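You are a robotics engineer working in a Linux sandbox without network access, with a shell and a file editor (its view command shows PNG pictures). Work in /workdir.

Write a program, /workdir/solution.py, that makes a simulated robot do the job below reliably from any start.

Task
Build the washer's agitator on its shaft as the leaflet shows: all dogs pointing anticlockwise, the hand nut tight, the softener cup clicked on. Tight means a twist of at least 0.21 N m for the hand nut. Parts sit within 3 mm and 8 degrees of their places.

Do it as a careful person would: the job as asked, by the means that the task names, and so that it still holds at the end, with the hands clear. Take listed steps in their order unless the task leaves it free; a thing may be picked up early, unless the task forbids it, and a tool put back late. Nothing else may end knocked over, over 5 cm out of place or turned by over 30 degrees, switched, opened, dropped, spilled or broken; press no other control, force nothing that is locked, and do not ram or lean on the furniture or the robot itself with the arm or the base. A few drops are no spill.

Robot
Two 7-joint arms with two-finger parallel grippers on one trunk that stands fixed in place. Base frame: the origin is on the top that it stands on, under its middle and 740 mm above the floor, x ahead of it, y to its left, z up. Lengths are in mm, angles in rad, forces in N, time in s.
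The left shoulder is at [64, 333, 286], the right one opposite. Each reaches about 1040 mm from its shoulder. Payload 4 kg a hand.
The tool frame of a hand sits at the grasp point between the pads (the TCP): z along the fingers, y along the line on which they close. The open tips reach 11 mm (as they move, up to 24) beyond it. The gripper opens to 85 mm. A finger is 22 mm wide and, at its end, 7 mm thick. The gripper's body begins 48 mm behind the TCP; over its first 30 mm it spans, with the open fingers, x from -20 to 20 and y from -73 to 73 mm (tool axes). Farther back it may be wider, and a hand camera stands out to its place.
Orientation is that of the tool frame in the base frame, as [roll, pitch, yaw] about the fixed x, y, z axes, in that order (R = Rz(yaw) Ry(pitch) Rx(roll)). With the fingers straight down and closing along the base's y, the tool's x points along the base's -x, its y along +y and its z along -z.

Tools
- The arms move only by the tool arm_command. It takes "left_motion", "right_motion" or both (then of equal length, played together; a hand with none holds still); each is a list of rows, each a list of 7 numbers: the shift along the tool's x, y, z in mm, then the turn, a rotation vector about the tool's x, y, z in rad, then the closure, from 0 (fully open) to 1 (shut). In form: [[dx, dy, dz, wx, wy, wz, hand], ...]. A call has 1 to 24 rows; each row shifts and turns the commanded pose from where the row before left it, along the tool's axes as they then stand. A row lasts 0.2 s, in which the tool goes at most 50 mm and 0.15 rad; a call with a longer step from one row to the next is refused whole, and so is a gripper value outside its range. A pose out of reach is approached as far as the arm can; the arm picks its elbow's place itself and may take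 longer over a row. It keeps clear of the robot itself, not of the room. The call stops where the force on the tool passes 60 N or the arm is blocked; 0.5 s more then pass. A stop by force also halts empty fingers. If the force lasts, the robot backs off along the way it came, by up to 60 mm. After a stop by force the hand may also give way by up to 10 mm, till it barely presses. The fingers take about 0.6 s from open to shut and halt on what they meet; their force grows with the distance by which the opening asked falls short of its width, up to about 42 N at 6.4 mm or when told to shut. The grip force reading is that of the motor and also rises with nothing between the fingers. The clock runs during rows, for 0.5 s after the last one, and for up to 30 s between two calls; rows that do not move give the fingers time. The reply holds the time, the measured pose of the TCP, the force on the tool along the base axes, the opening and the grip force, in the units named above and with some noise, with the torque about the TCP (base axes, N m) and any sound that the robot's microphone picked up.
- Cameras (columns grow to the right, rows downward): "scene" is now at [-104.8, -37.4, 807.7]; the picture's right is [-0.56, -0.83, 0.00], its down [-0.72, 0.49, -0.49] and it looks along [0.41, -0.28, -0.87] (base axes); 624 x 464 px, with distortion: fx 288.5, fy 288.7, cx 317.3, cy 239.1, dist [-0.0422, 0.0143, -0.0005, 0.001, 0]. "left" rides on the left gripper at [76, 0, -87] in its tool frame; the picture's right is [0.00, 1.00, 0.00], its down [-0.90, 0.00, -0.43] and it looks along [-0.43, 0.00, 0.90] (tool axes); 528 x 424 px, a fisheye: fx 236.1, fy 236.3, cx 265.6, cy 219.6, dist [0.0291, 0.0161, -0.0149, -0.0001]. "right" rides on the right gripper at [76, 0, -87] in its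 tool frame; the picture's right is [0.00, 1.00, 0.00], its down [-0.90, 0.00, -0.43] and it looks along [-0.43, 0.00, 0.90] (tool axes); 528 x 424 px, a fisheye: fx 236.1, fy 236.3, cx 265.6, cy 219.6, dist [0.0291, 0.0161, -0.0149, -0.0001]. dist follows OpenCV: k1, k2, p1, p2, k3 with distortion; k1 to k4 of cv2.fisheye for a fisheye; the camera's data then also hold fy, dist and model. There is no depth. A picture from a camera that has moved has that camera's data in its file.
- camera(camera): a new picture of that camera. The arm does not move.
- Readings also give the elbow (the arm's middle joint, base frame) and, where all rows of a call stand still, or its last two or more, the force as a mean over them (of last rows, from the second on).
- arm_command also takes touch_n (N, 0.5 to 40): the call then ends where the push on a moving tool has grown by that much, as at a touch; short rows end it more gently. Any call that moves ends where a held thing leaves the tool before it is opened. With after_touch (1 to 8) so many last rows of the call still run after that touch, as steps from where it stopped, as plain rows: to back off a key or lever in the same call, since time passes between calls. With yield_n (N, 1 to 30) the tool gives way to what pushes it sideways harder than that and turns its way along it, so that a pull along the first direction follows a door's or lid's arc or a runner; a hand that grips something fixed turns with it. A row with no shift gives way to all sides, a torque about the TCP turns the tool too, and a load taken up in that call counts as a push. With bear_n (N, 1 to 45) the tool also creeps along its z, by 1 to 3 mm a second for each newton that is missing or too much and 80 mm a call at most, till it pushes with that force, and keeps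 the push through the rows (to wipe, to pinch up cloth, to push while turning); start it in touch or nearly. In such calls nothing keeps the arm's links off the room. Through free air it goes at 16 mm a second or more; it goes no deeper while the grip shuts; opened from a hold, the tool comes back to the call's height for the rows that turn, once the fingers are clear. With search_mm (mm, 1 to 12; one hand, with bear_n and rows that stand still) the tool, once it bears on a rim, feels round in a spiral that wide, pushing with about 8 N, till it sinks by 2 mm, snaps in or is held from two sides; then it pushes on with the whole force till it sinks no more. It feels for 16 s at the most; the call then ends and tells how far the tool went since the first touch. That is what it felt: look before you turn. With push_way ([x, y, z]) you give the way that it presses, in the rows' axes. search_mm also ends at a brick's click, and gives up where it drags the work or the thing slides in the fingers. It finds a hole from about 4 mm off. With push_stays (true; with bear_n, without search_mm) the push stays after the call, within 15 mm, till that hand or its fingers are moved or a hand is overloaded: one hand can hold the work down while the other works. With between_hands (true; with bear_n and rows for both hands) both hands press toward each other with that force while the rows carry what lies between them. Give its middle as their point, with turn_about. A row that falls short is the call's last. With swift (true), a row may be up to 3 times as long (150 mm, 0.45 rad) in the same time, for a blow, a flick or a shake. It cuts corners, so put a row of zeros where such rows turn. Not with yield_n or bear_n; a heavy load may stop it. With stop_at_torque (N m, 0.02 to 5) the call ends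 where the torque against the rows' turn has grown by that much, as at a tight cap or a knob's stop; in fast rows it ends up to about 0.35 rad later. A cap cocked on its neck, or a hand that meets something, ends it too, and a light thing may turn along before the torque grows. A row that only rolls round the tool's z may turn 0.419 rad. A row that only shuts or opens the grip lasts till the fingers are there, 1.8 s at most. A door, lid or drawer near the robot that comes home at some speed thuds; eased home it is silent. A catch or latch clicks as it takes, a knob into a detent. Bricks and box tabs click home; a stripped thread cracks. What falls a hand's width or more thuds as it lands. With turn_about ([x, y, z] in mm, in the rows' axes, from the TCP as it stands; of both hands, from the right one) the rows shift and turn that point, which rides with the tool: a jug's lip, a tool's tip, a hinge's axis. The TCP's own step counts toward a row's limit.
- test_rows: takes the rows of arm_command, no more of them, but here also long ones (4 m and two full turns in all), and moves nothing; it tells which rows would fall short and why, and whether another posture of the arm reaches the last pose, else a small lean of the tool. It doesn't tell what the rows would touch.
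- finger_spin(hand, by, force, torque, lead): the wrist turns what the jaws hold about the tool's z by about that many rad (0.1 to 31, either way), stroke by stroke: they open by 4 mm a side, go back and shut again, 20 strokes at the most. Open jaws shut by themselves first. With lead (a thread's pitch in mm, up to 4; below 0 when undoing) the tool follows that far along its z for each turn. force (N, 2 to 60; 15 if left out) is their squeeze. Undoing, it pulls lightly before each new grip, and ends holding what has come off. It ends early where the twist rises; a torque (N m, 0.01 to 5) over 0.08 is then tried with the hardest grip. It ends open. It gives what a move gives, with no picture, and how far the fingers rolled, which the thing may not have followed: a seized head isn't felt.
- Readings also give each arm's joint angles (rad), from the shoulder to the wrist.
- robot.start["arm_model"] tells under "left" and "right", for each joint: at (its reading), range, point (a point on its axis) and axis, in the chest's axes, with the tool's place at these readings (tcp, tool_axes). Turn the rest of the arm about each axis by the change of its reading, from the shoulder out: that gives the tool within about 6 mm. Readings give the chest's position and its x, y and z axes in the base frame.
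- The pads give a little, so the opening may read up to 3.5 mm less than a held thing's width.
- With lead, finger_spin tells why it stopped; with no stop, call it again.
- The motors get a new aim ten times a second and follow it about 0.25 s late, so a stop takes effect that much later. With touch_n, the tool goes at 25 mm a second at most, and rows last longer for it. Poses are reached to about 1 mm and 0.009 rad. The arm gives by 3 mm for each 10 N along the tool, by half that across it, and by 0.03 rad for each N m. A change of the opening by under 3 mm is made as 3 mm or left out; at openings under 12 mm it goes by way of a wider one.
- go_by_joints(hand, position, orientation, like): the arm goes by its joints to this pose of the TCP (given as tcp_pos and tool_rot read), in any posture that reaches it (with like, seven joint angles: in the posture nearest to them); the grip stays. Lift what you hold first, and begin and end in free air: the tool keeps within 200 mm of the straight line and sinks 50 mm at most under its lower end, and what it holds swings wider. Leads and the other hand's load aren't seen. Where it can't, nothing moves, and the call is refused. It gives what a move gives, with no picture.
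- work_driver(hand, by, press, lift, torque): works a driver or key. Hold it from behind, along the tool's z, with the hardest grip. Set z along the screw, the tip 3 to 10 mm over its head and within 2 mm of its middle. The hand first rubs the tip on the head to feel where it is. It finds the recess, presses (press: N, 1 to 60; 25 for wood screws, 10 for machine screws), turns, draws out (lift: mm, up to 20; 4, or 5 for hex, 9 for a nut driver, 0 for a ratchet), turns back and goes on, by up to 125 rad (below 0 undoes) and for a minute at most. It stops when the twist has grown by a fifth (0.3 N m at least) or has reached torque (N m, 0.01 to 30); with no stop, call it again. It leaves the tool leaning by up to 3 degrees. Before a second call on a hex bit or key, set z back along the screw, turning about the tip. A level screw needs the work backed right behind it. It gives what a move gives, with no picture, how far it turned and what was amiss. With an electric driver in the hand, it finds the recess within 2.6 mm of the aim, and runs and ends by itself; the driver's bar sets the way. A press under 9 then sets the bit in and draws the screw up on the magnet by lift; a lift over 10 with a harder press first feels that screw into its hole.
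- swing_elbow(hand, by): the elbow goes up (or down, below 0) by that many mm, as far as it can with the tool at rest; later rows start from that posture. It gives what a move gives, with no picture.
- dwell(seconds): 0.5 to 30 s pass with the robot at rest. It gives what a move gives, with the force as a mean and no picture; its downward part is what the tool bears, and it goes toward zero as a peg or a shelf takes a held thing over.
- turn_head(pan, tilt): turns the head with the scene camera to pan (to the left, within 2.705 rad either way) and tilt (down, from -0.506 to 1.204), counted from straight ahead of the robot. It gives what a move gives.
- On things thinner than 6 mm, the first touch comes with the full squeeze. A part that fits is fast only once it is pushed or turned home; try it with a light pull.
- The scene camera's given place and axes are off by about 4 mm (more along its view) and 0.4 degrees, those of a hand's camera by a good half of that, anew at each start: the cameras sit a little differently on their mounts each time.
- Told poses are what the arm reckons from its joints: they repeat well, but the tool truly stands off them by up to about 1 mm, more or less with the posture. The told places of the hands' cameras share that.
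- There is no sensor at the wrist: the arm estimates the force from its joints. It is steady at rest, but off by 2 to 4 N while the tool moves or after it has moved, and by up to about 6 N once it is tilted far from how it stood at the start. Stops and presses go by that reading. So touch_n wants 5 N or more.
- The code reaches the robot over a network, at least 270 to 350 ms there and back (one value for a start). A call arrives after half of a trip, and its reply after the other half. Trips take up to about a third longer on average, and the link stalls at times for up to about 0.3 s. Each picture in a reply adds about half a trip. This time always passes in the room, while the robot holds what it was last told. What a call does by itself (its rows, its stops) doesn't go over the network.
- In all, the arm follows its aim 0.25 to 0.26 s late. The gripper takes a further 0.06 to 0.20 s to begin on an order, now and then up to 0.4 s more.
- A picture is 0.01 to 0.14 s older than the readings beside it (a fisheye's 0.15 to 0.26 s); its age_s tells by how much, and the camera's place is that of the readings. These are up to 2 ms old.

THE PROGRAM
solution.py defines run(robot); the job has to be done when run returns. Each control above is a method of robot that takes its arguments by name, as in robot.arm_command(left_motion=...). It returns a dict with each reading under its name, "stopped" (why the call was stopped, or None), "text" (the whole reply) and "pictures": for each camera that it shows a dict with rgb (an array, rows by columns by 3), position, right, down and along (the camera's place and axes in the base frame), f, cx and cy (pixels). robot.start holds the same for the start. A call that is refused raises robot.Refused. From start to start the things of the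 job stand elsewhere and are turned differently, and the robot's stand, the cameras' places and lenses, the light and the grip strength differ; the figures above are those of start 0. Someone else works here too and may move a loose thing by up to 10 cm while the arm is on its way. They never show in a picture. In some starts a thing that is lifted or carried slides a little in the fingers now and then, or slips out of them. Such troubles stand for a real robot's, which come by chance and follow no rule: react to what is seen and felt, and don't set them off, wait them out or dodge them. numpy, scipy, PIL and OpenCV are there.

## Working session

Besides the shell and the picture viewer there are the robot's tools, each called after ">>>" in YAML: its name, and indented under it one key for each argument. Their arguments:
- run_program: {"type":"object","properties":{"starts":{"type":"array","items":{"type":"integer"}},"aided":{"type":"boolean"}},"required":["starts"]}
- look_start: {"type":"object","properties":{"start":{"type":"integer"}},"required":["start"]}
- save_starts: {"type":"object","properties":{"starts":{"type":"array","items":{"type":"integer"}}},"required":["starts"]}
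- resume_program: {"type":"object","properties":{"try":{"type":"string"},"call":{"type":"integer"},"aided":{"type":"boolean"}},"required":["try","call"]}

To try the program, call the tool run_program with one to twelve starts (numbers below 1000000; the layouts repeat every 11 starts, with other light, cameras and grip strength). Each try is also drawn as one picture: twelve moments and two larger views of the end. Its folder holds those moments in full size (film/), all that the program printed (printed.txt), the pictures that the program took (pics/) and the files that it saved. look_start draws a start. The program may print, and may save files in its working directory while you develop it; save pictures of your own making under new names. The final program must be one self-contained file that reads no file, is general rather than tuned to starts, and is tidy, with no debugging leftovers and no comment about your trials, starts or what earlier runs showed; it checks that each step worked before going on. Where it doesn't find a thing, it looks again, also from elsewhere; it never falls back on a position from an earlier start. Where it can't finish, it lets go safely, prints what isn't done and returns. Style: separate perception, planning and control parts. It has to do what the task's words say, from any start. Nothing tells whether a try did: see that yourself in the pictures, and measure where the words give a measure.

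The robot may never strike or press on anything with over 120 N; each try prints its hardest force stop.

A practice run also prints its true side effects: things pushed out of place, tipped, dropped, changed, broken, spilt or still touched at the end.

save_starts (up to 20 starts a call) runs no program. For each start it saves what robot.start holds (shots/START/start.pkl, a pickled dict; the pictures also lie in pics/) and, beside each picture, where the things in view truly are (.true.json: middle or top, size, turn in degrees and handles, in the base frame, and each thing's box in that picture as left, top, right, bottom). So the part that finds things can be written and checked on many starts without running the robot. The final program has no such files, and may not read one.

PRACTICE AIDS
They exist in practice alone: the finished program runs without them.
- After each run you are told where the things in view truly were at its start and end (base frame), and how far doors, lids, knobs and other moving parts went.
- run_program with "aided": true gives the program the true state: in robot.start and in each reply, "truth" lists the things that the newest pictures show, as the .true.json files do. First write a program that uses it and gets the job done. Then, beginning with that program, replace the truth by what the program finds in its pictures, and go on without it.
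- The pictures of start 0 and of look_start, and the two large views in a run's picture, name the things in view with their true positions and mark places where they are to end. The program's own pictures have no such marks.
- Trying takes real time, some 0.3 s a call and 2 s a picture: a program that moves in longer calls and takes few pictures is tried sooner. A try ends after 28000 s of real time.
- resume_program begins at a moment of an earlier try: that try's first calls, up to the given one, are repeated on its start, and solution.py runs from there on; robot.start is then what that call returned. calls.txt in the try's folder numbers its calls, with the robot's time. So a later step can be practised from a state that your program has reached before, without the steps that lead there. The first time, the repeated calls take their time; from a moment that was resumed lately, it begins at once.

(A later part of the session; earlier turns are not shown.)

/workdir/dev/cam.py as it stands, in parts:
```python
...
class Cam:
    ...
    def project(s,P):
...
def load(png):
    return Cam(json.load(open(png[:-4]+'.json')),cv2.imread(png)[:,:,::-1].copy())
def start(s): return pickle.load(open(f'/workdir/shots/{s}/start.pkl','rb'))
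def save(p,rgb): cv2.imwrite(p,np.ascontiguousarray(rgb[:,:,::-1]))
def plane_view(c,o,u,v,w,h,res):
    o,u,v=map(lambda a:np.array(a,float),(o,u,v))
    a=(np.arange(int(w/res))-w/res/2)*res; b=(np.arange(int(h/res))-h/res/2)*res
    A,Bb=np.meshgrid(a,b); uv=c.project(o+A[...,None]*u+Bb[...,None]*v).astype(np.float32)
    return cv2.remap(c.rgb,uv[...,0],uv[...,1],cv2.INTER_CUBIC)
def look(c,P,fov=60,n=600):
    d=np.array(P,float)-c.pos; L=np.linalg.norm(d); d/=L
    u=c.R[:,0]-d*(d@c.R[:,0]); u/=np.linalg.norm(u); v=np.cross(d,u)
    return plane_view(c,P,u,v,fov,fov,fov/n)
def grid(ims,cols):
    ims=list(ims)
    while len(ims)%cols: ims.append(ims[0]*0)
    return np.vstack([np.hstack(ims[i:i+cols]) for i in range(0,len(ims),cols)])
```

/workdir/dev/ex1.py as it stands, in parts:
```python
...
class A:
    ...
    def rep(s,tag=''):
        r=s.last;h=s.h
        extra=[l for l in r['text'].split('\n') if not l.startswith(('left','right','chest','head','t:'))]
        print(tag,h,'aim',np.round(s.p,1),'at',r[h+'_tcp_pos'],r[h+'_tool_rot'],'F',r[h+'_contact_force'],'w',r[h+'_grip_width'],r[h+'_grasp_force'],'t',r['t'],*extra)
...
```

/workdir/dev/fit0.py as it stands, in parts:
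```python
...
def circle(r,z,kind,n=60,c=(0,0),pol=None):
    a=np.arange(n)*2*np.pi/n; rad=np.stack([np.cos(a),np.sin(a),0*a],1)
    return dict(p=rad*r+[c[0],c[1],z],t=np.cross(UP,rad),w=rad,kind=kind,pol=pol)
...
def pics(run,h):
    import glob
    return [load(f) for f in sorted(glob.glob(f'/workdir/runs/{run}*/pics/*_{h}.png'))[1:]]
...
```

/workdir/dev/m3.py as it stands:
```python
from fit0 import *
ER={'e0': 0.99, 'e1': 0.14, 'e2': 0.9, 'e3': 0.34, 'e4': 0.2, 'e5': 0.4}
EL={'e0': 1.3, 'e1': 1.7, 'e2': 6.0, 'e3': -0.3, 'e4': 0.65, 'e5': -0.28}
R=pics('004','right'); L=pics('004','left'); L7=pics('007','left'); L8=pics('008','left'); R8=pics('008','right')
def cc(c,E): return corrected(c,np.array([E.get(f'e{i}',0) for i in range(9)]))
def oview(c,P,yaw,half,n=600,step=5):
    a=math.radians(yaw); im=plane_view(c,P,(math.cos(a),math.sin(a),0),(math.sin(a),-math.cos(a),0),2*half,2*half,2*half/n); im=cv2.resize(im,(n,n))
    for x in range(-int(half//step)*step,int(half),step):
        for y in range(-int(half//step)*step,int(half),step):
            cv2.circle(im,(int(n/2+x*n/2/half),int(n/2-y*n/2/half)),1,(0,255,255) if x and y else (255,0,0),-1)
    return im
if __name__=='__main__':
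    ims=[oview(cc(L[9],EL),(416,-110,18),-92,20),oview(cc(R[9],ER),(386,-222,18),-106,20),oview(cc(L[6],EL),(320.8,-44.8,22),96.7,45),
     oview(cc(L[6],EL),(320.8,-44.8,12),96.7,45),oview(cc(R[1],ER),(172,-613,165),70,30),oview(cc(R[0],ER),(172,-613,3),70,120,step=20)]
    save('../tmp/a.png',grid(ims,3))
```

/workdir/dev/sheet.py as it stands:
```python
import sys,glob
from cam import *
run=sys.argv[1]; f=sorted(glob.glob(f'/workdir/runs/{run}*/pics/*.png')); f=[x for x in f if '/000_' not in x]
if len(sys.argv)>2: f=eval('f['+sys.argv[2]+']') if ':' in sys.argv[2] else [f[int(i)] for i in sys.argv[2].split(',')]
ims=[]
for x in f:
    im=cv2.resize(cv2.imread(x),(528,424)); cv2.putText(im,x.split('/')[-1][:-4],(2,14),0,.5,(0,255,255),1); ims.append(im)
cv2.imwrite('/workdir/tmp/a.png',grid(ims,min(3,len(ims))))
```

>>> resume_program:
  try: "016_start0"
  call: 392

```text
start 0: the program ran to its end; ended at 848 s after 53 calls; force stops 0; side effects: none; picture: runs/017_start0/film.png
truly, at the start (base frame, mm): vaned base middle [171.0, -612.0, 83.0], turned 70.0 degrees; thrust ring middle [323.0, -409.0, 4.0], turned 33.0 degrees; spiral auger middle [165.0, -35.0, 47.0], turned 94.0 degrees; drive cam middle [321.0, -45.0, 12.0], turned 97.0 degrees; agitator dog middle [68.0, 118.0, 9.0], turned 15.0 degrees; agitator dog middle [386.0, -222.0, 9.0], turned -106.0 degrees; agitator dog middle [311.0, 223.0, 9.0], turned 51.0 degrees; agitator dog middle [416.0, -110.0, 9.0], turned -92.0 degrees; dog retainer middle [378.0, -551.0, 8.0], turned -159.0 degrees; hand nut middle [401.0, -276.0, 9.0], turned -53.0 degrees; softener cup middle [417.0, 99.0, 48.0], turned 148.0 degrees
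truly, at the end (base frame, mm): vaned base middle [200.0, -250.0, 95.0], turned 90.0 degrees; spiral auger middle [200.0, -251.0, 144.0], turned 94.0 degrees; softener cup middle [200.0, -251.0, 232.0], turned 128.0 degrees
3] F [1.8, -0.9, -0.1] w 44.7 0.1 t 766.8
joints left aim [450. 450. 400.] at [449.9, 450.8, 399.8] [-3.14, -0.004, 0.0] F [-0.1, 0.0, 1.4] w 85.3 0.0 t 772.6
joints right aim [417.5  98.5 300. ] at [417.3, 98.5, 299.8] [3.14, 0.004, 0.876] F [1.5, 0.2, 0.4] w 44.7 0.1 t 779.3
grip right aim [417.5  98.5 300. ] at [417.6, 98.0, 300.0] [3.14, 0.002, 0.875] F [1.3, -0.2, 0.8] w 47.6 0.0 t 780.6
 right aim [417.5  98.5 150. ] at [417.9, 99.0, 150.1] [3.142, 0.004, 0.875] F [1.9, 0.0, 1.1] w 47.6 0.1 t 782.2
{'x': 418.47, 'y': 98.73}
 med res [0.27]
settled 1 right aim [418.3  99.  104. ] at [418.6, 98.5, 104.3] [3.14, 0.002, 0.876] F [-0.2, 0.7, -0.6] w 47.6 0.1 t 786.4
grip right aim [418.3  99.  104. ] at [417.9, 99.2, 104.4] [3.142, 0.002, 0.875] F [0.0, 0.3, -0.6] w 36.4 41.5 t 789.8
 right aim [418.3  99.  374. ] at [418.1, 98.2, 374.3] [3.14, 0.002, 0.875] F [0.5, 0.0, -0.7] w 36.4 42.1 t 793.8
joints right aim [ 268. -212.  374.] at [267.5, -212.0, 373.9] [3.142, -0.002, 0.525] F [0.2, 0.8, -1.1] w 36.4 41.2 t 799.3
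joints left aim [ 390. -130.  120.] at [389.9, -129.9, 120.2] [-3.14, -1.307, -2.588] F [-1.0, -0.8, -1.3] w 85.3 0.0 t 804.9
settled 2 right aim [ 201.6 -249.8  359.8] at [202.0, -250.3, 360.4] [-3.14, -0.002, 0.525] F [2.5, -0.2, -0.4] w 36.4 41.7 t 808.5
 right aim [ 202.1 -249.5  290.1] at [202.1, -249.5, 290.1] [-3.14, 0.0, 0.527] F [0.5, -2.0, 1.5] w 36.4 41.6 t 817.0 stopped in row 20 (right hand): the force on the tool changed by as much as was asked; the commanded pose now lies on the row's line, as far along as the tool got
bear right aim [ 202.3 -249.3  289.9] at [202.3, -249.3, 289.9] [3.142, 0.0, 0.527] F [-0.2, -2.0, 8.5] w 36.4 41.4 t 823.2
bear right aim [ 202.8 -249.4  288.8] at [202.8, -249.4, 288.8] [-3.14, 0.0, 0.527] F [-1.9, -3.9, 19.0] w 36.4 41.5 t 829.4 heard: snap
bear right aim [ 202.9 -249.1  288.7] at [202.9, -249.1, 288.7] [-3.141, -0.005, 0.525] F [-2.2, -5.0, 29.1] w 36.4 41.0 t 835.6
 right aim [ 201.8 -249.9  288.8] at [201.8, -249.9, 288.8] [-3.142, -0.004, 0.525] F [0.4, -1.6, 0.6] w 36.4 41.5 t 840.5 stopped in row 2 (right hand): the force on the tool changed by as much as was asked; the commanded pose now lies on the row's line, as far along as the tool got
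grip right aim [ 201.8 -249.9  288.8] at [201.9, -249.9, 288.8] [-3.142, -0.004, 0.525] F [0.6, -1.0, -0.2] w 47.6 0.1 t 842.0
 right aim [ 201.8 -249.9  348.8] at [201.7, -250.1, 349.0] [-3.142, -0.005, 0.525] F [0.7, -0.1, 0.9] w 47.6 0.2 t 843.6
```

```bash
cd /workdir/dev; python sheet.py 017 0,2,4,5,6,7,11,14,15
cat > ../solution.py <<'EOF'
import sys; sys.path.insert(0,'/workdir/dev')
from ex1 import *
def run(robot):
    R=A(robot,'right')
    for tq in (.4,.5,.6,.8,1.0,1.3):
        R.last=robot.finger_spin(hand='right',by=1.5,force=20,torque=tq,lead=1.25); R.rep(f'spin {tq}')
EOF
```

```text
(no output)
```

View /workdir/tmp/a.png

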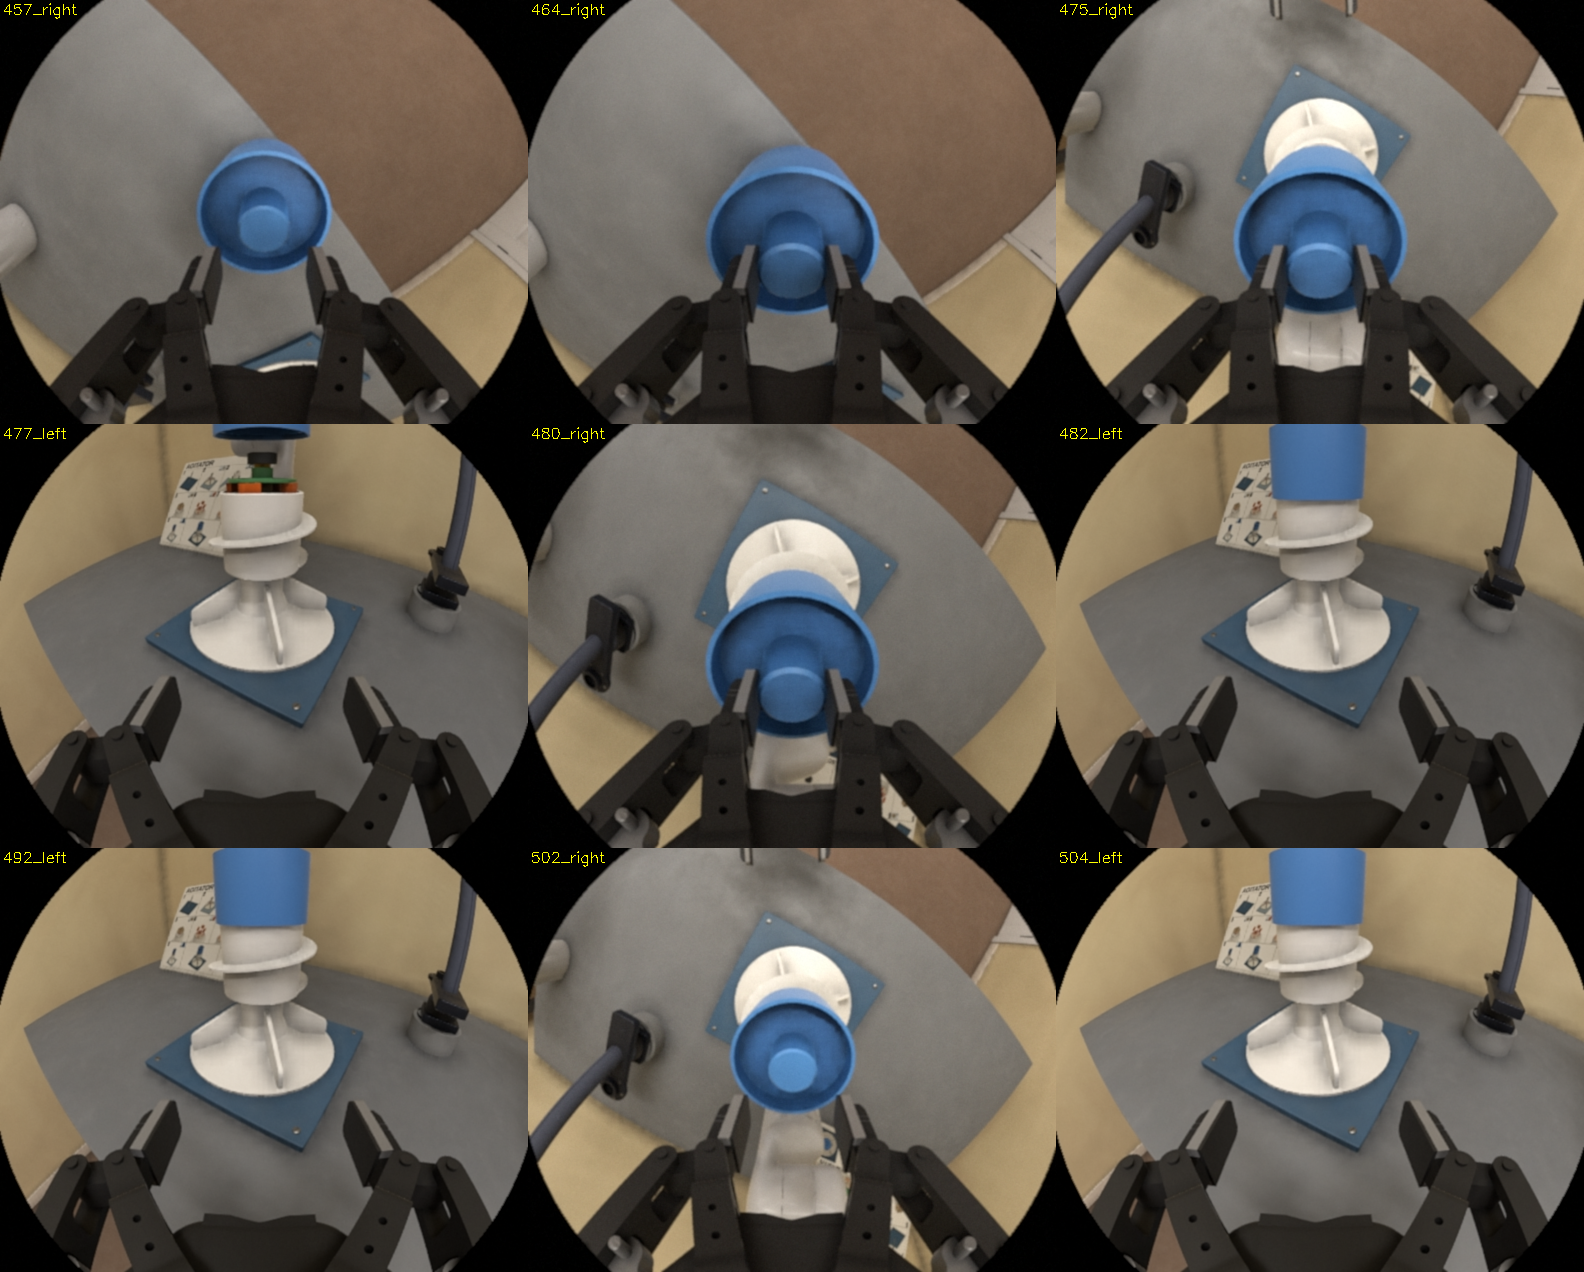

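>>> resume_program:
  try: "016_start0"
  call: 392

```text
start 0: the program ran to its end; ended at 844 s after 6 calls; force stops 0; side effects: none; picture: runs/018_start0/film.png
truly, at the start (base frame, mm): vaned base middle [171.0, -612.0, 83.0], turned 70.0 degrees; thrust ring middle [323.0, -409.0, 4.0], turned 33.0 degrees; spiral auger middle [165.0, -35.0, 47.0], turned 94.0 degrees; drive cam middle [321.0, -45.0, 12.0], turned 97.0 degrees; agitator dog middle [68.0, 118.0, 9.0], turned 15.0 degrees; agitator dog middle [386.0, -222.0, 9.0], turned -106.0 degrees; agitator dog middle [311.0, 223.0, 9.0], turned 51.0 degrees; agitator dog middle [416.0, -110.0, 9.0], turned -92.0 degrees; dog retainer middle [378.0, -551.0, 8.0], turned -159.0 degrees; hand nut middle [401.0, -276.0, 9.0], turned -53.0 degrees; softener cup middle [417.0, 99.0, 48.0], turned 148.0 degrees
truly, at the end (base frame, mm): vaned base middle [200.0, -250.0, 95.0], turned 90.0 degrees; spiral auger middle [201.0, -251.0, 144.0], turned 94.0 degrees; drive cam middle [201.0, -251.0, 189.0], turned 90.0 degrees; agitator dog middle [170.0, -258.0, 192.0], turned -179.0 degrees; agitator dog middle [208.0, -282.0, 192.0], turned -90.0 degrees; agitator dog middle [193.0, -219.0, 192.0], turned 90.0 degrees; agitator dog middle [232.0, -243.0, 192.0], turned 1.0 degrees; dog retainer middle [200.0, -250.0, 209.0], turned -100.0 degrees; hand nut middle [200.0, -250.0, 226.0], turned -90.0 degrees; softener cup middle [417.0, 99.0, 48.0], turned 148.0 degrees
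spin 0.4 right aim [ 200.6 -250.6  250.4] at [200.8, -250.4, 250.1] [3.136, 0.0, -2.388] F [0.3, -0.1, 1.1] w 44.7 0.0 t 777.4 fingers rolled: 0.017 strokes: 2 stopped: the twist at the wrist rose to the torque asked for
spin 0.5 right aim [ 200.6 -250.6  250.4] at [200.7, -250.5, 250.0] [3.138, 0.0, -2.478] F [1.4, -0.9, 2.1] w 44.7 0.0 t 789.2 fingers rolled: 0.017 strokes: 2 stopped: the twist at the wrist rose to the torque asked for
spin 0.6 right aim [ 200.6 -250.6  250.4] at [201.0, -250.5, 249.6] [3.138, 0.0, -2.579] F [0.5, 1.3, -0.2] w 44.7 0.1 t 801.0 fingers rolled: 0.017 strokes: 2 stopped: the twist at the wrist rose to the torque asked for
spin 0.8 right aim [ 200.6 -250.6  250.4] at [201.2, -250.4, 249.2] [3.14, 0.002, -2.723] F [1.1, 0.3, 0.7] w 44.7 0.1 t 813.1 fingers rolled: 0.017 strokes: 2 stopped: the twist at the wrist rose to the torque asked for
spin 1.0 right aim [ 200.6 -250.6  250.4] at [200.5, -251.8, 249.3] [-3.14, -0.001, 2.063] F [0.6, -0.3, 0.8] w 44.5 0.0 t 821.3 fingers rolled: 1.501 strokes: 2
spin 1.3 right aim [ 200.6 -250.6  250.4] at [199.6, -250.5, 249.9] [3.138, -0.007, 2.646] F [1.8, -1.5, -0.1] w 45.2 0.0 t 843.5 fingers rolled: 1.501 strokes: 2
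```

>>> save_starts:
  starts: [15,26,11,12,13,14,16,17,18,19,20,21]

```text
shots/15: start.pkl, pics/000_scene.true.json, pics/000_right.true.json, pics/000_left.true.json
shots/26: start.pkl, pics/000_scene.true.json, pics/000_right.true.json, pics/000_left.true.json
shots/11: start.pkl, pics/000_scene.true.json, pics/000_right.true.json, pics/000_left.true.json
shots/12: start.pkl, pics/000_scene.true.json, pics/000_right.true.json, pics/000_left.true.json
shots/13: start.pkl, pics/000_scene.true.json, pics/000_right.true.json, pics/000_left.true.json
shots/14: start.pkl, pics/000_scene.true.json, pics/000_right.true.json, pics/000_left.true.json
shots/16: start.pkl, pics/000_scene.true.json, pics/000_right.true.json, pics/000_left.true.json
shots/17: start.pkl, pics/000_scene.true.json, pics/000_right.true.json, pics/000_left.true.json
shots/18: start.pkl, pics/000_scene.true.json, pics/000_right.true.json, pics/000_left.true.json
shots/19: start.pkl, pics/000_scene.true.json, pics/000_right.true.json, pics/000_left.true.json
shots/20: start.pkl, pics/000_scene.true.json, pics/000_right.true.json, pics/000_left.true.json
shots/21: start.pkl, pics/000_scene.true.json, pics/000_right.true.json, pics/000_left.true.json
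```

```bash
cd /workdir/dev; python -c "
from cam import *
for s in list(range(22))+[26]:
    T={}
    for c in ('scene','left','right'):
        for t in json.load(open(f'../shots/{s}/pics/000_{c}.true.json'))['things']: T[(t['name'],tuple(t['centre']))]=t
    print(s,' '.join(f\"{t['name'].split()[-1]}({t['centre'][0]:.0f},{t['centre'][1]:.0f})\" for k,t in sorted(T.items())))
save('../tmp/a.png',grid([load(f'../shots/{s}/pics/000_scene.png').rgb for s in (4,15,26,11)],2))
"
```

```text
0 dog(68,118) dog(311,223) dog(386,-222) dog(416,-110) retainer(378,-551) cam(321,-45) nut(401,-276) cup(417,99) auger(165,-35) ring(323,-409) base(171,-612)
1 dog(234,-29) dog(318,114) dog(388,173) dog(430,-154) retainer(379,-556) cam(366,-56) nut(379,95) cup(201,236) auger(136,12) ring(404,-223) base(187,-560)
2 dog(25,-208) dog(317,-77) dog(358,93) dog(390,-124) retainer(367,-478) cam(407,-9) nut(411,-346) cup(140,195) auger(242,17) ring(377,-250) base(196,-531)
3 dog(249,-42) dog(341,123) dog(392,185) dog(420,94) retainer(387,-425) cam(375,-30) nut(390,-169) cup(8,138) auger(143,-9) ring(410,-284) base(165,-662)
4 dog(-93,27) dog(63,-100) dog(265,-215) dog(298,6) retainer(292,-452) cam(303,-87) nut(133,-418) cup(233,166) auger(161,14) ring(305,-302) base(65,-567)
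5 dog(233,-72) dog(234,-115) dog(320,158) dog(368,-268) retainer(428,-520) cam(361,-70) nut(402,-169) cup(165,180) auger(130,-38) ring(360,-354) base(205,-593)
6 dog(318,133) dog(379,-224) dog(393,-179) dog(406,-39) retainer(406,-446) cam(312,-41) nut(82,-74) cup(221,105) auger(60,146) ring(399,-327) base(197,-617)
7 dog(209,170) dog(355,164) dog(358,-75) dog(393,227) retainer(396,-447) cam(408,29) nut(314,41) cup(114,170) auger(193,15) ring(391,-313) base(182,-548)
8 dog(68,-62) dog(311,136) dog(334,75) dog(396,-152) retainer(395,-461) cam(357,-29) nut(402,168) cup(122,194) auger(193,-77) ring(394,-278) base(206,-544)
9 dog(278,79) dog(348,179) dog(356,-121) dog(357,105) retainer(357,-398) cam(340,-35) nut(381,-209) cup(180,170) auger(152,-24) ring(399,-286) base(165,-526)
10 dog(206,-101) dog(261,37) dog(282,158) dog(359,147) retainer(403,-519) cam(363,-62) nut(272,-56) cup(121,194) auger(140,-3) ring(395,-275) base(188,-579)
11 dog(68,118) dog(311,223) dog(386,-222) dog(416,-110) retainer(378,-551) cam(321,-45) nut(401,-276) cup(417,99) auger(165,-35) ring(323,-409) base(171,-612)
12 dog(234,-29) dog(318,114) dog(388,173) dog(430,-154) retainer(379,-556) cam(366,-56) nut(379,95) cup(201,236) auger(136,12) ring(404,-223) base(187,-560)
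13 dog(25,-208) dog(317,-77) dog(358,93) dog(390,-124) retainer(367,-478) cam(407,-9) nut(411,-346) cup(140,195) auger(242,17) ring(377,-250) base(196,-531)
14 dog(249,-42) dog(341,123) dog(392,185) dog(420,94) retainer(387,-425) cam(375,-30) nut(390,-169) cup(8,138) auger(143,-9) ring(410,-284) base(165,-662)
15 dog(-93,27) dog(63,-100) dog(265,-215) dog(298,6) retainer(292,-452) cam(303,-87) nut(133,-418) cup(233,166) auger(161,14) ring(305,-302) base(65,-567)
16 dog(233,-72) dog(234,-115) dog(320,158) dog(368,-268) retainer(428,-520) cam(361,-70) nut(402,-169) cup(165,180) auger(130,-38) ring(360,-354) base(205,-593)
17 dog(318,133) dog(379,-224) dog(393,-179) dog(406,-39) retainer(406,-446) cam(312,-41) nut(82,-74) cup(221,105) auger(60,146) ring(399,-327) base(197,-617)
18 dog(209,170) dog(355,164) dog(358,-75) dog(392,227) retainer(396,-446) cam(408,29) nut(314,41) cup(114,170) auger(193,15) ring(391,-313) base(182,-548)
19 dog(68,-62) dog(311,136) dog(334,75) dog(396,-152) retainer(395,-461) cam(357,-29) nut(402,168) cup(122,194) auger(193,-77) ring(394,-278) base(206,-544)
20 dog(278,79) dog(348,179) dog(356,-121) dog(357,105) retainer(357,-398) cam(340,-35) nut(381,-209) cup(180,170) auger(152,-24) ring(399,-286) base(165,-526)
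21 dog(206,-101) dog(261,37) dog(282,158) dog(359,147) retainer(403,-519) cam(363,-62) nut(272,-56) cup(121,194) auger(140,-3) ring(395,-275) base(188,-579)
26 dog(63,-100) dog(265,-215) dog(298,6) retainer(292,-452) cam(303,-87) nut(133,-418) cup(233,166) auger(161,14) ring(305,-302) base(65,-567)
```

View /workdir/tmp/a.png

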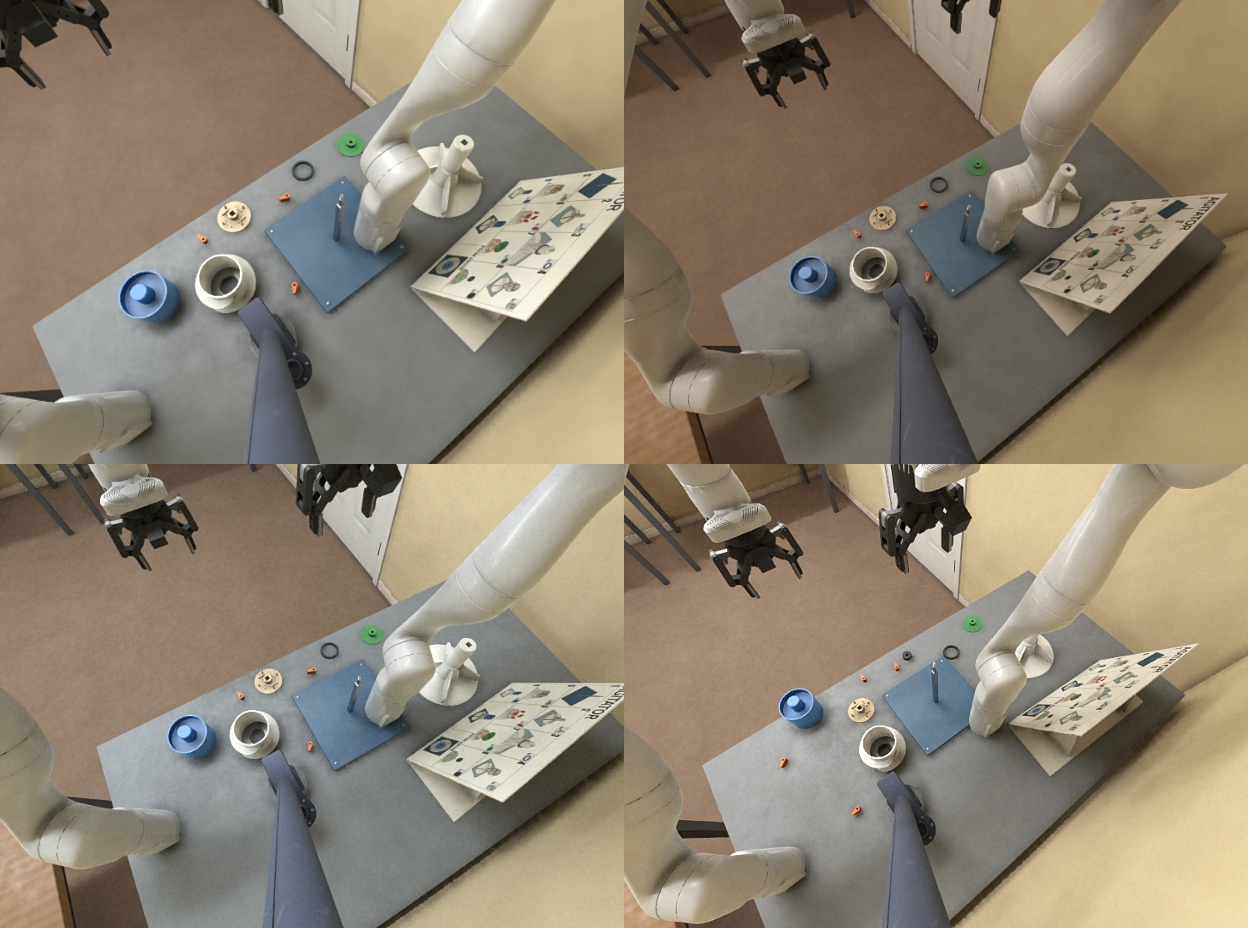

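```bash
cd /workdir/dev; cat > col.py <<'EOF'
from cam import *
import collections
S=collections.defaultdict(list)
pts={'base':(80,12),'auger':(45,94),'cam':(36,6),'dog':(1.5,14),'retainer':(25,4),'nut':(10,15),'cup':(35,70),'ring':(26,7)}
for s in list(range(22)):
  for cn in ('scene','left','right'):
    c=load(f'../shots/{s}/pics/000_{cn}.png'); im=np.log(cv2.GaussianBlur(c.rgb.astype(np.float32),(0,0),.7)+4)
    def samp(P):
        uv=c.project(P); ok=(uv[:,0]>2)&(uv[:,0]<im.shape[1]-3)&(uv[:,1]>2)&(uv[:,1]<(im.shape[0]-3 if cn=='scene' else 245))
        if ok.mean()<(.9 if len(P)<100 else .1): return None
        uv=uv[ok].round().astype(int); return np.median(im[uv[:,1],uv[:,0]],0)
    X,Y=np.meshgrid(np.arange(0,340,10.),np.arange(-700,350,10.)); t=samp(np.stack([X.ravel(),Y.ravel(),0*X.ravel()],1))
    if t is None: continue
    S['table'].append([t[1],t[0]-t[1],t[2]-t[1]])
    T=json.load(open(f'../shots/{s}/pics/000_{cn}.true.json'))['things']
    a=np.arange(12)*np.pi/6
    L=[(k['name'].split()[-1],k['centre']) for k in T if k['name'].split()[-1] in pts]+[('plate',(205,-250)),('floor',(620,-200))]
    for n,ce in L:
        r,z={**pts,'plate':(60,12),'floor':(40,0)}[n]
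        if n=='plate' and s%11==4: continue
        v=samp(np.stack([ce[0]+r*np.cos(a),ce[1]+r*np.sin(a),z+0*a],1))
        if v is not None: v=v-t; S[n].append([v[1],v[0]-v[1],v[2]-v[1]])
for k,v in S.items():
    v=np.array(v); print(k.ljust(9),len(v),*[np.percentile(v[:,i],[2,15,50,85,98]).round(2) for i in range(3)])
EOF
python col.py
python - <<'EOF'
import sys; sys.path.insert(0,'/workdir/dev')
import os; os.chdir('/workdir/dev')
from m3 import *
P=pics('013','right'); L=pics('013','left'); R9=pics('009','right'); P16=pics('016','right'); L17=pics('017','left')
ims=[look(cc(P16[0],ER),(402.6-92,-276.7+0,12),10,400)][:0]
c=cc(load('../runs/013_start0/pics/084_right.png'),ER); ims.append(oview(c,(316,-364,12),0,25,400))
c=cc(load('../runs/014_start0/pics/183_right.png'),ER); ims.append(oview(c,(316,-136,12),0,25,400))
c=cc(R9[1],ER); ims.append(oview(c,(316,-136,12),0,25,400)); ims.append(oview(c,(86,-136,12),0,25,400))
c=cc(load('../runs/017_start0/pics/477_left.png'),EL); d=np.array([200,-250,0])-c.pos; d[2]=0; d/=np.linalg.norm(d)
im=plane_view(c,(200,-250,150),(d[1],-d[0],0),(0,0,-1),200,200,.25)
for z in range(60,250,10): cv2.putText(im,f'{z}-',(0,int(400-(z-150)*4)+4),0,.4,(255,0,0))
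c=cc(load('../runs/013_start0/pics/115_left.png'),EL); d=np.array([200,-250,0])-c.pos; d[2]=0; d/=np.linalg.norm(d)
im2=plane_view(c,(200,-250,150),(d[1],-d[0],0),(0,0,-1),200,200,.25)
save('../tmp/a.png',np.vstack([np.hstack(ims),np.hstack([im,im2])]))
EOF
```

```text
table     66 [4.49 4.59 4.74 4.94 5.03] [-0.1  -0.06 -0.03  0.01  0.05] [-0.05 -0.    0.03  0.1   0.12]
base      64 [-2.39  0.14  0.39  0.52  0.58] [0.01 0.03 0.04 0.06 0.1 ] [-0.19 -0.13 -0.1  -0.07 -0.05]
ring      66 [-0.7  -0.5  -0.26 -0.04  0.03] [-0.02 -0.01  0.    0.02  0.04] [-0.09 -0.06 -0.04 -0.01 -0.  ]
auger     50 [-0.5   0.1   0.35  0.47  0.51] [-0.01  0.02  0.03  0.05  0.06] [-0.15 -0.11 -0.08 -0.05  0.  ]
cam       66 [0.25 0.3  0.41 0.49 0.56] [0.02 0.08 0.1  0.13 0.15] [-0.27 -0.25 -0.2  -0.16 -0.11]
dog       254 [-0.96 -0.29  0.03  0.19  0.3 ] [0.1  0.29 0.48 0.63 0.73] [-0.83 -0.61 -0.36 -0.17 -0.08]
retainer  66 [0.11 0.14 0.19 0.3  0.37] [-0.5  -0.48 -0.45 -0.36 -0.32] [-0.56 -0.52 -0.45 -0.39 -0.34]
nut       64 [-0.92 -0.59 -0.35 -0.2   0.16] [-0.02 -0.    0.01  0.03  0.05] [-0.09 -0.06 -0.04 -0.02 -0.  ]
cup       51 [-3.   -0.41 -0.22  0.01  0.12] [-0.49 -0.46 -0.33 -0.2   0.05] [-0.06  0.23  0.31  0.39  0.42]
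plate     60 [-0.22 -0.17 -0.12 -0.09 -0.07] [-0.28 -0.27 -0.23 -0.2  -0.17] [0.1  0.12 0.13 0.16 0.18]
floor     40 [-0.15 -0.13 -0.08 -0.04 -0.02] [0.16 0.18 0.19 0.19 0.22] [-0.27 -0.22 -0.2  -0.19 -0.18]
```

View /workdir/tmp/a.png

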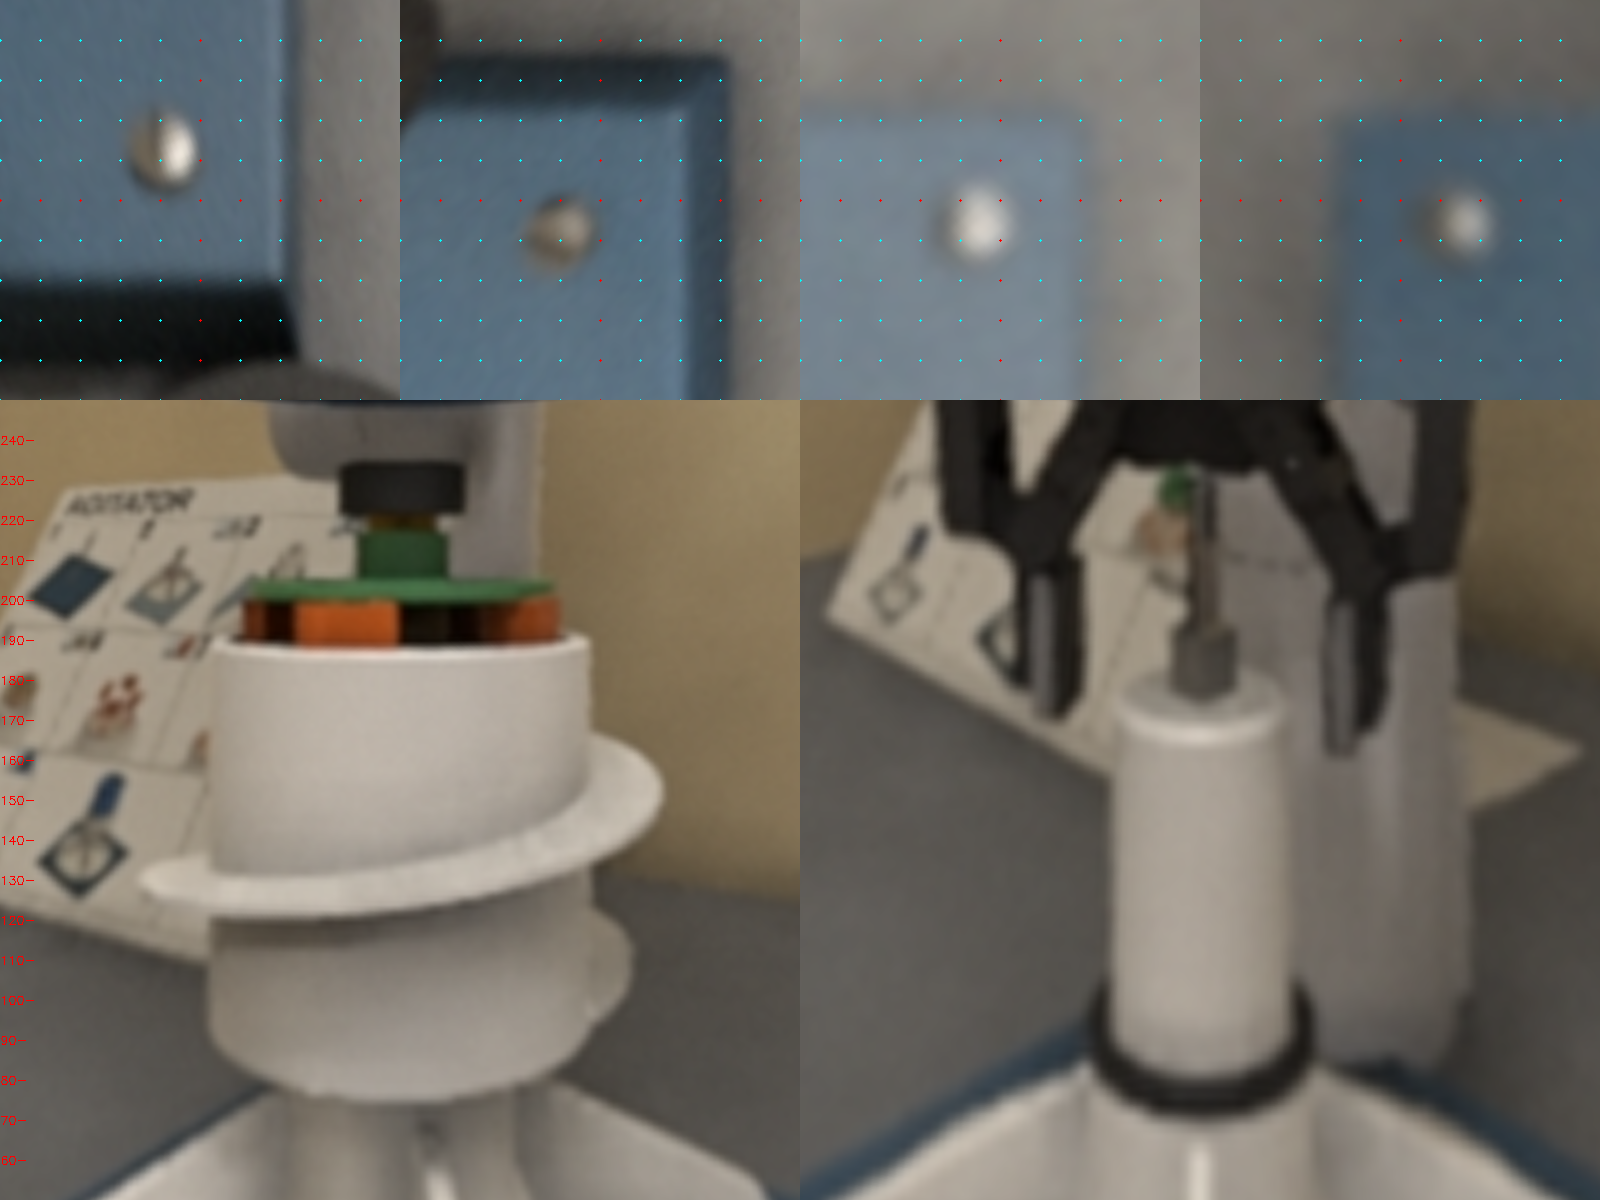

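```bash
cd /workdir/dev; grep -l leaflet ../shots/*/pics/*.true.json | wc -l; python - <<'EOF'
from m3 import *
import glob
for f in sorted(glob.glob('../shots/*/pics/*.true.json')):
    for t in json.load(open(f))['things']:
        if t['name']=='leaflet': print(f.split('/')[2],t['centre'],t['size'],t['yaw'])
def g(c,o,u,v,w=400,res=.5,lab=None):
    im=plane_view(c,o,u,v,w,w,res); n=im.shape[0]
    for a in range(-200,200,50):
        for b in range(-200,200,50):
            cv2.circle(im,(int(n/2+a/res),int(n/2+b/res)),2,(255,0,0) if a==0 or b==0 else (0,255,255),-1)
    return im
c=cc(load('../runs/015_start0/pics/389_left.png'),EL)
R9=pics('009','right')
c2=cc(load('../runs/013_start0/pics/113_right.png'),ER)
ims=[g(c2,(0,0,150),(-1,0,0),(0,0,-1),res=.75),g(cc(R9[6],ER),(0,0,150),(0,1,0),(0,0,-1),res=.75),g(cc(R9[6],ER),(0,0,135),(1,0,0),(0,-1,0),res=.75),g(c2,(0,0,135),(1,0,0),(0,-1,0),res=.75),g(c,(0,0,150),(-1,0,0),(0,0,-1),res=.75),g(cc(R9[6],ER),(0,0,0),(1,0,0),(0,-1,0),res=.75)]
save('../tmp/a.png',grid(ims,3))
s=start(0); print(s['arm_model']['right']); print(s['arm_model']['left']['axis'])
EOF
```

```text
0
{'at': [0.23265, 0.13945, 0.76131, 1.52088, -0.0939, 1.51844, -2.61189], 'range': [[-3.05433, 3.05433], [-2.19911, 2.19911], [-3.05433, 3.05433], [0.03491, 2.53073], [-3.05433, 3.05433], [-2.04204, 2.04204], [-3.05433, 3.05433]], 'point': [[60.0, -330.0, -128.3], [61.2, -335.2, 0.0], [91.2, -334.7, 208.4], [122.8, -322.4, 416.1], [305.7, -421.9, 404.8], [397.1, -475.1, 399.4], [397.2, -475.4, 232.0]], 'axis': [[0.0, 0.0, 1.0], [-0.2306, 0.973, 0.0], [-0.1352, -0.0321, -0.9903], [0.4978, 0.862, -0.0959], [-0.8624, 0.5037, 0.0511], [0.5043, 0.8636, -0.0022], [-0.0001, 0.0026, 1.0]], 'slides': [False, False, False, False, False, False, False], 'tcp': [397.3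, -475.8, 89.9], 'tool_axes': [[-1.0, -0.0012, -0.0001], [-0.0012, 1.0, -0.0026], [0.0001, -0.0026, -1.0]]}
[[0.0, 0.0, -1.0], [0.7783, 0.6279, 0.0], [0.2798, -0.3468, 0.8952], [0.7456, 0.6659, 0.0249], [0.6265, -0.7132, 0.3143], [0.7513, 0.6599, 0.0], [-0.0001, 0.0, -1.0]]
```

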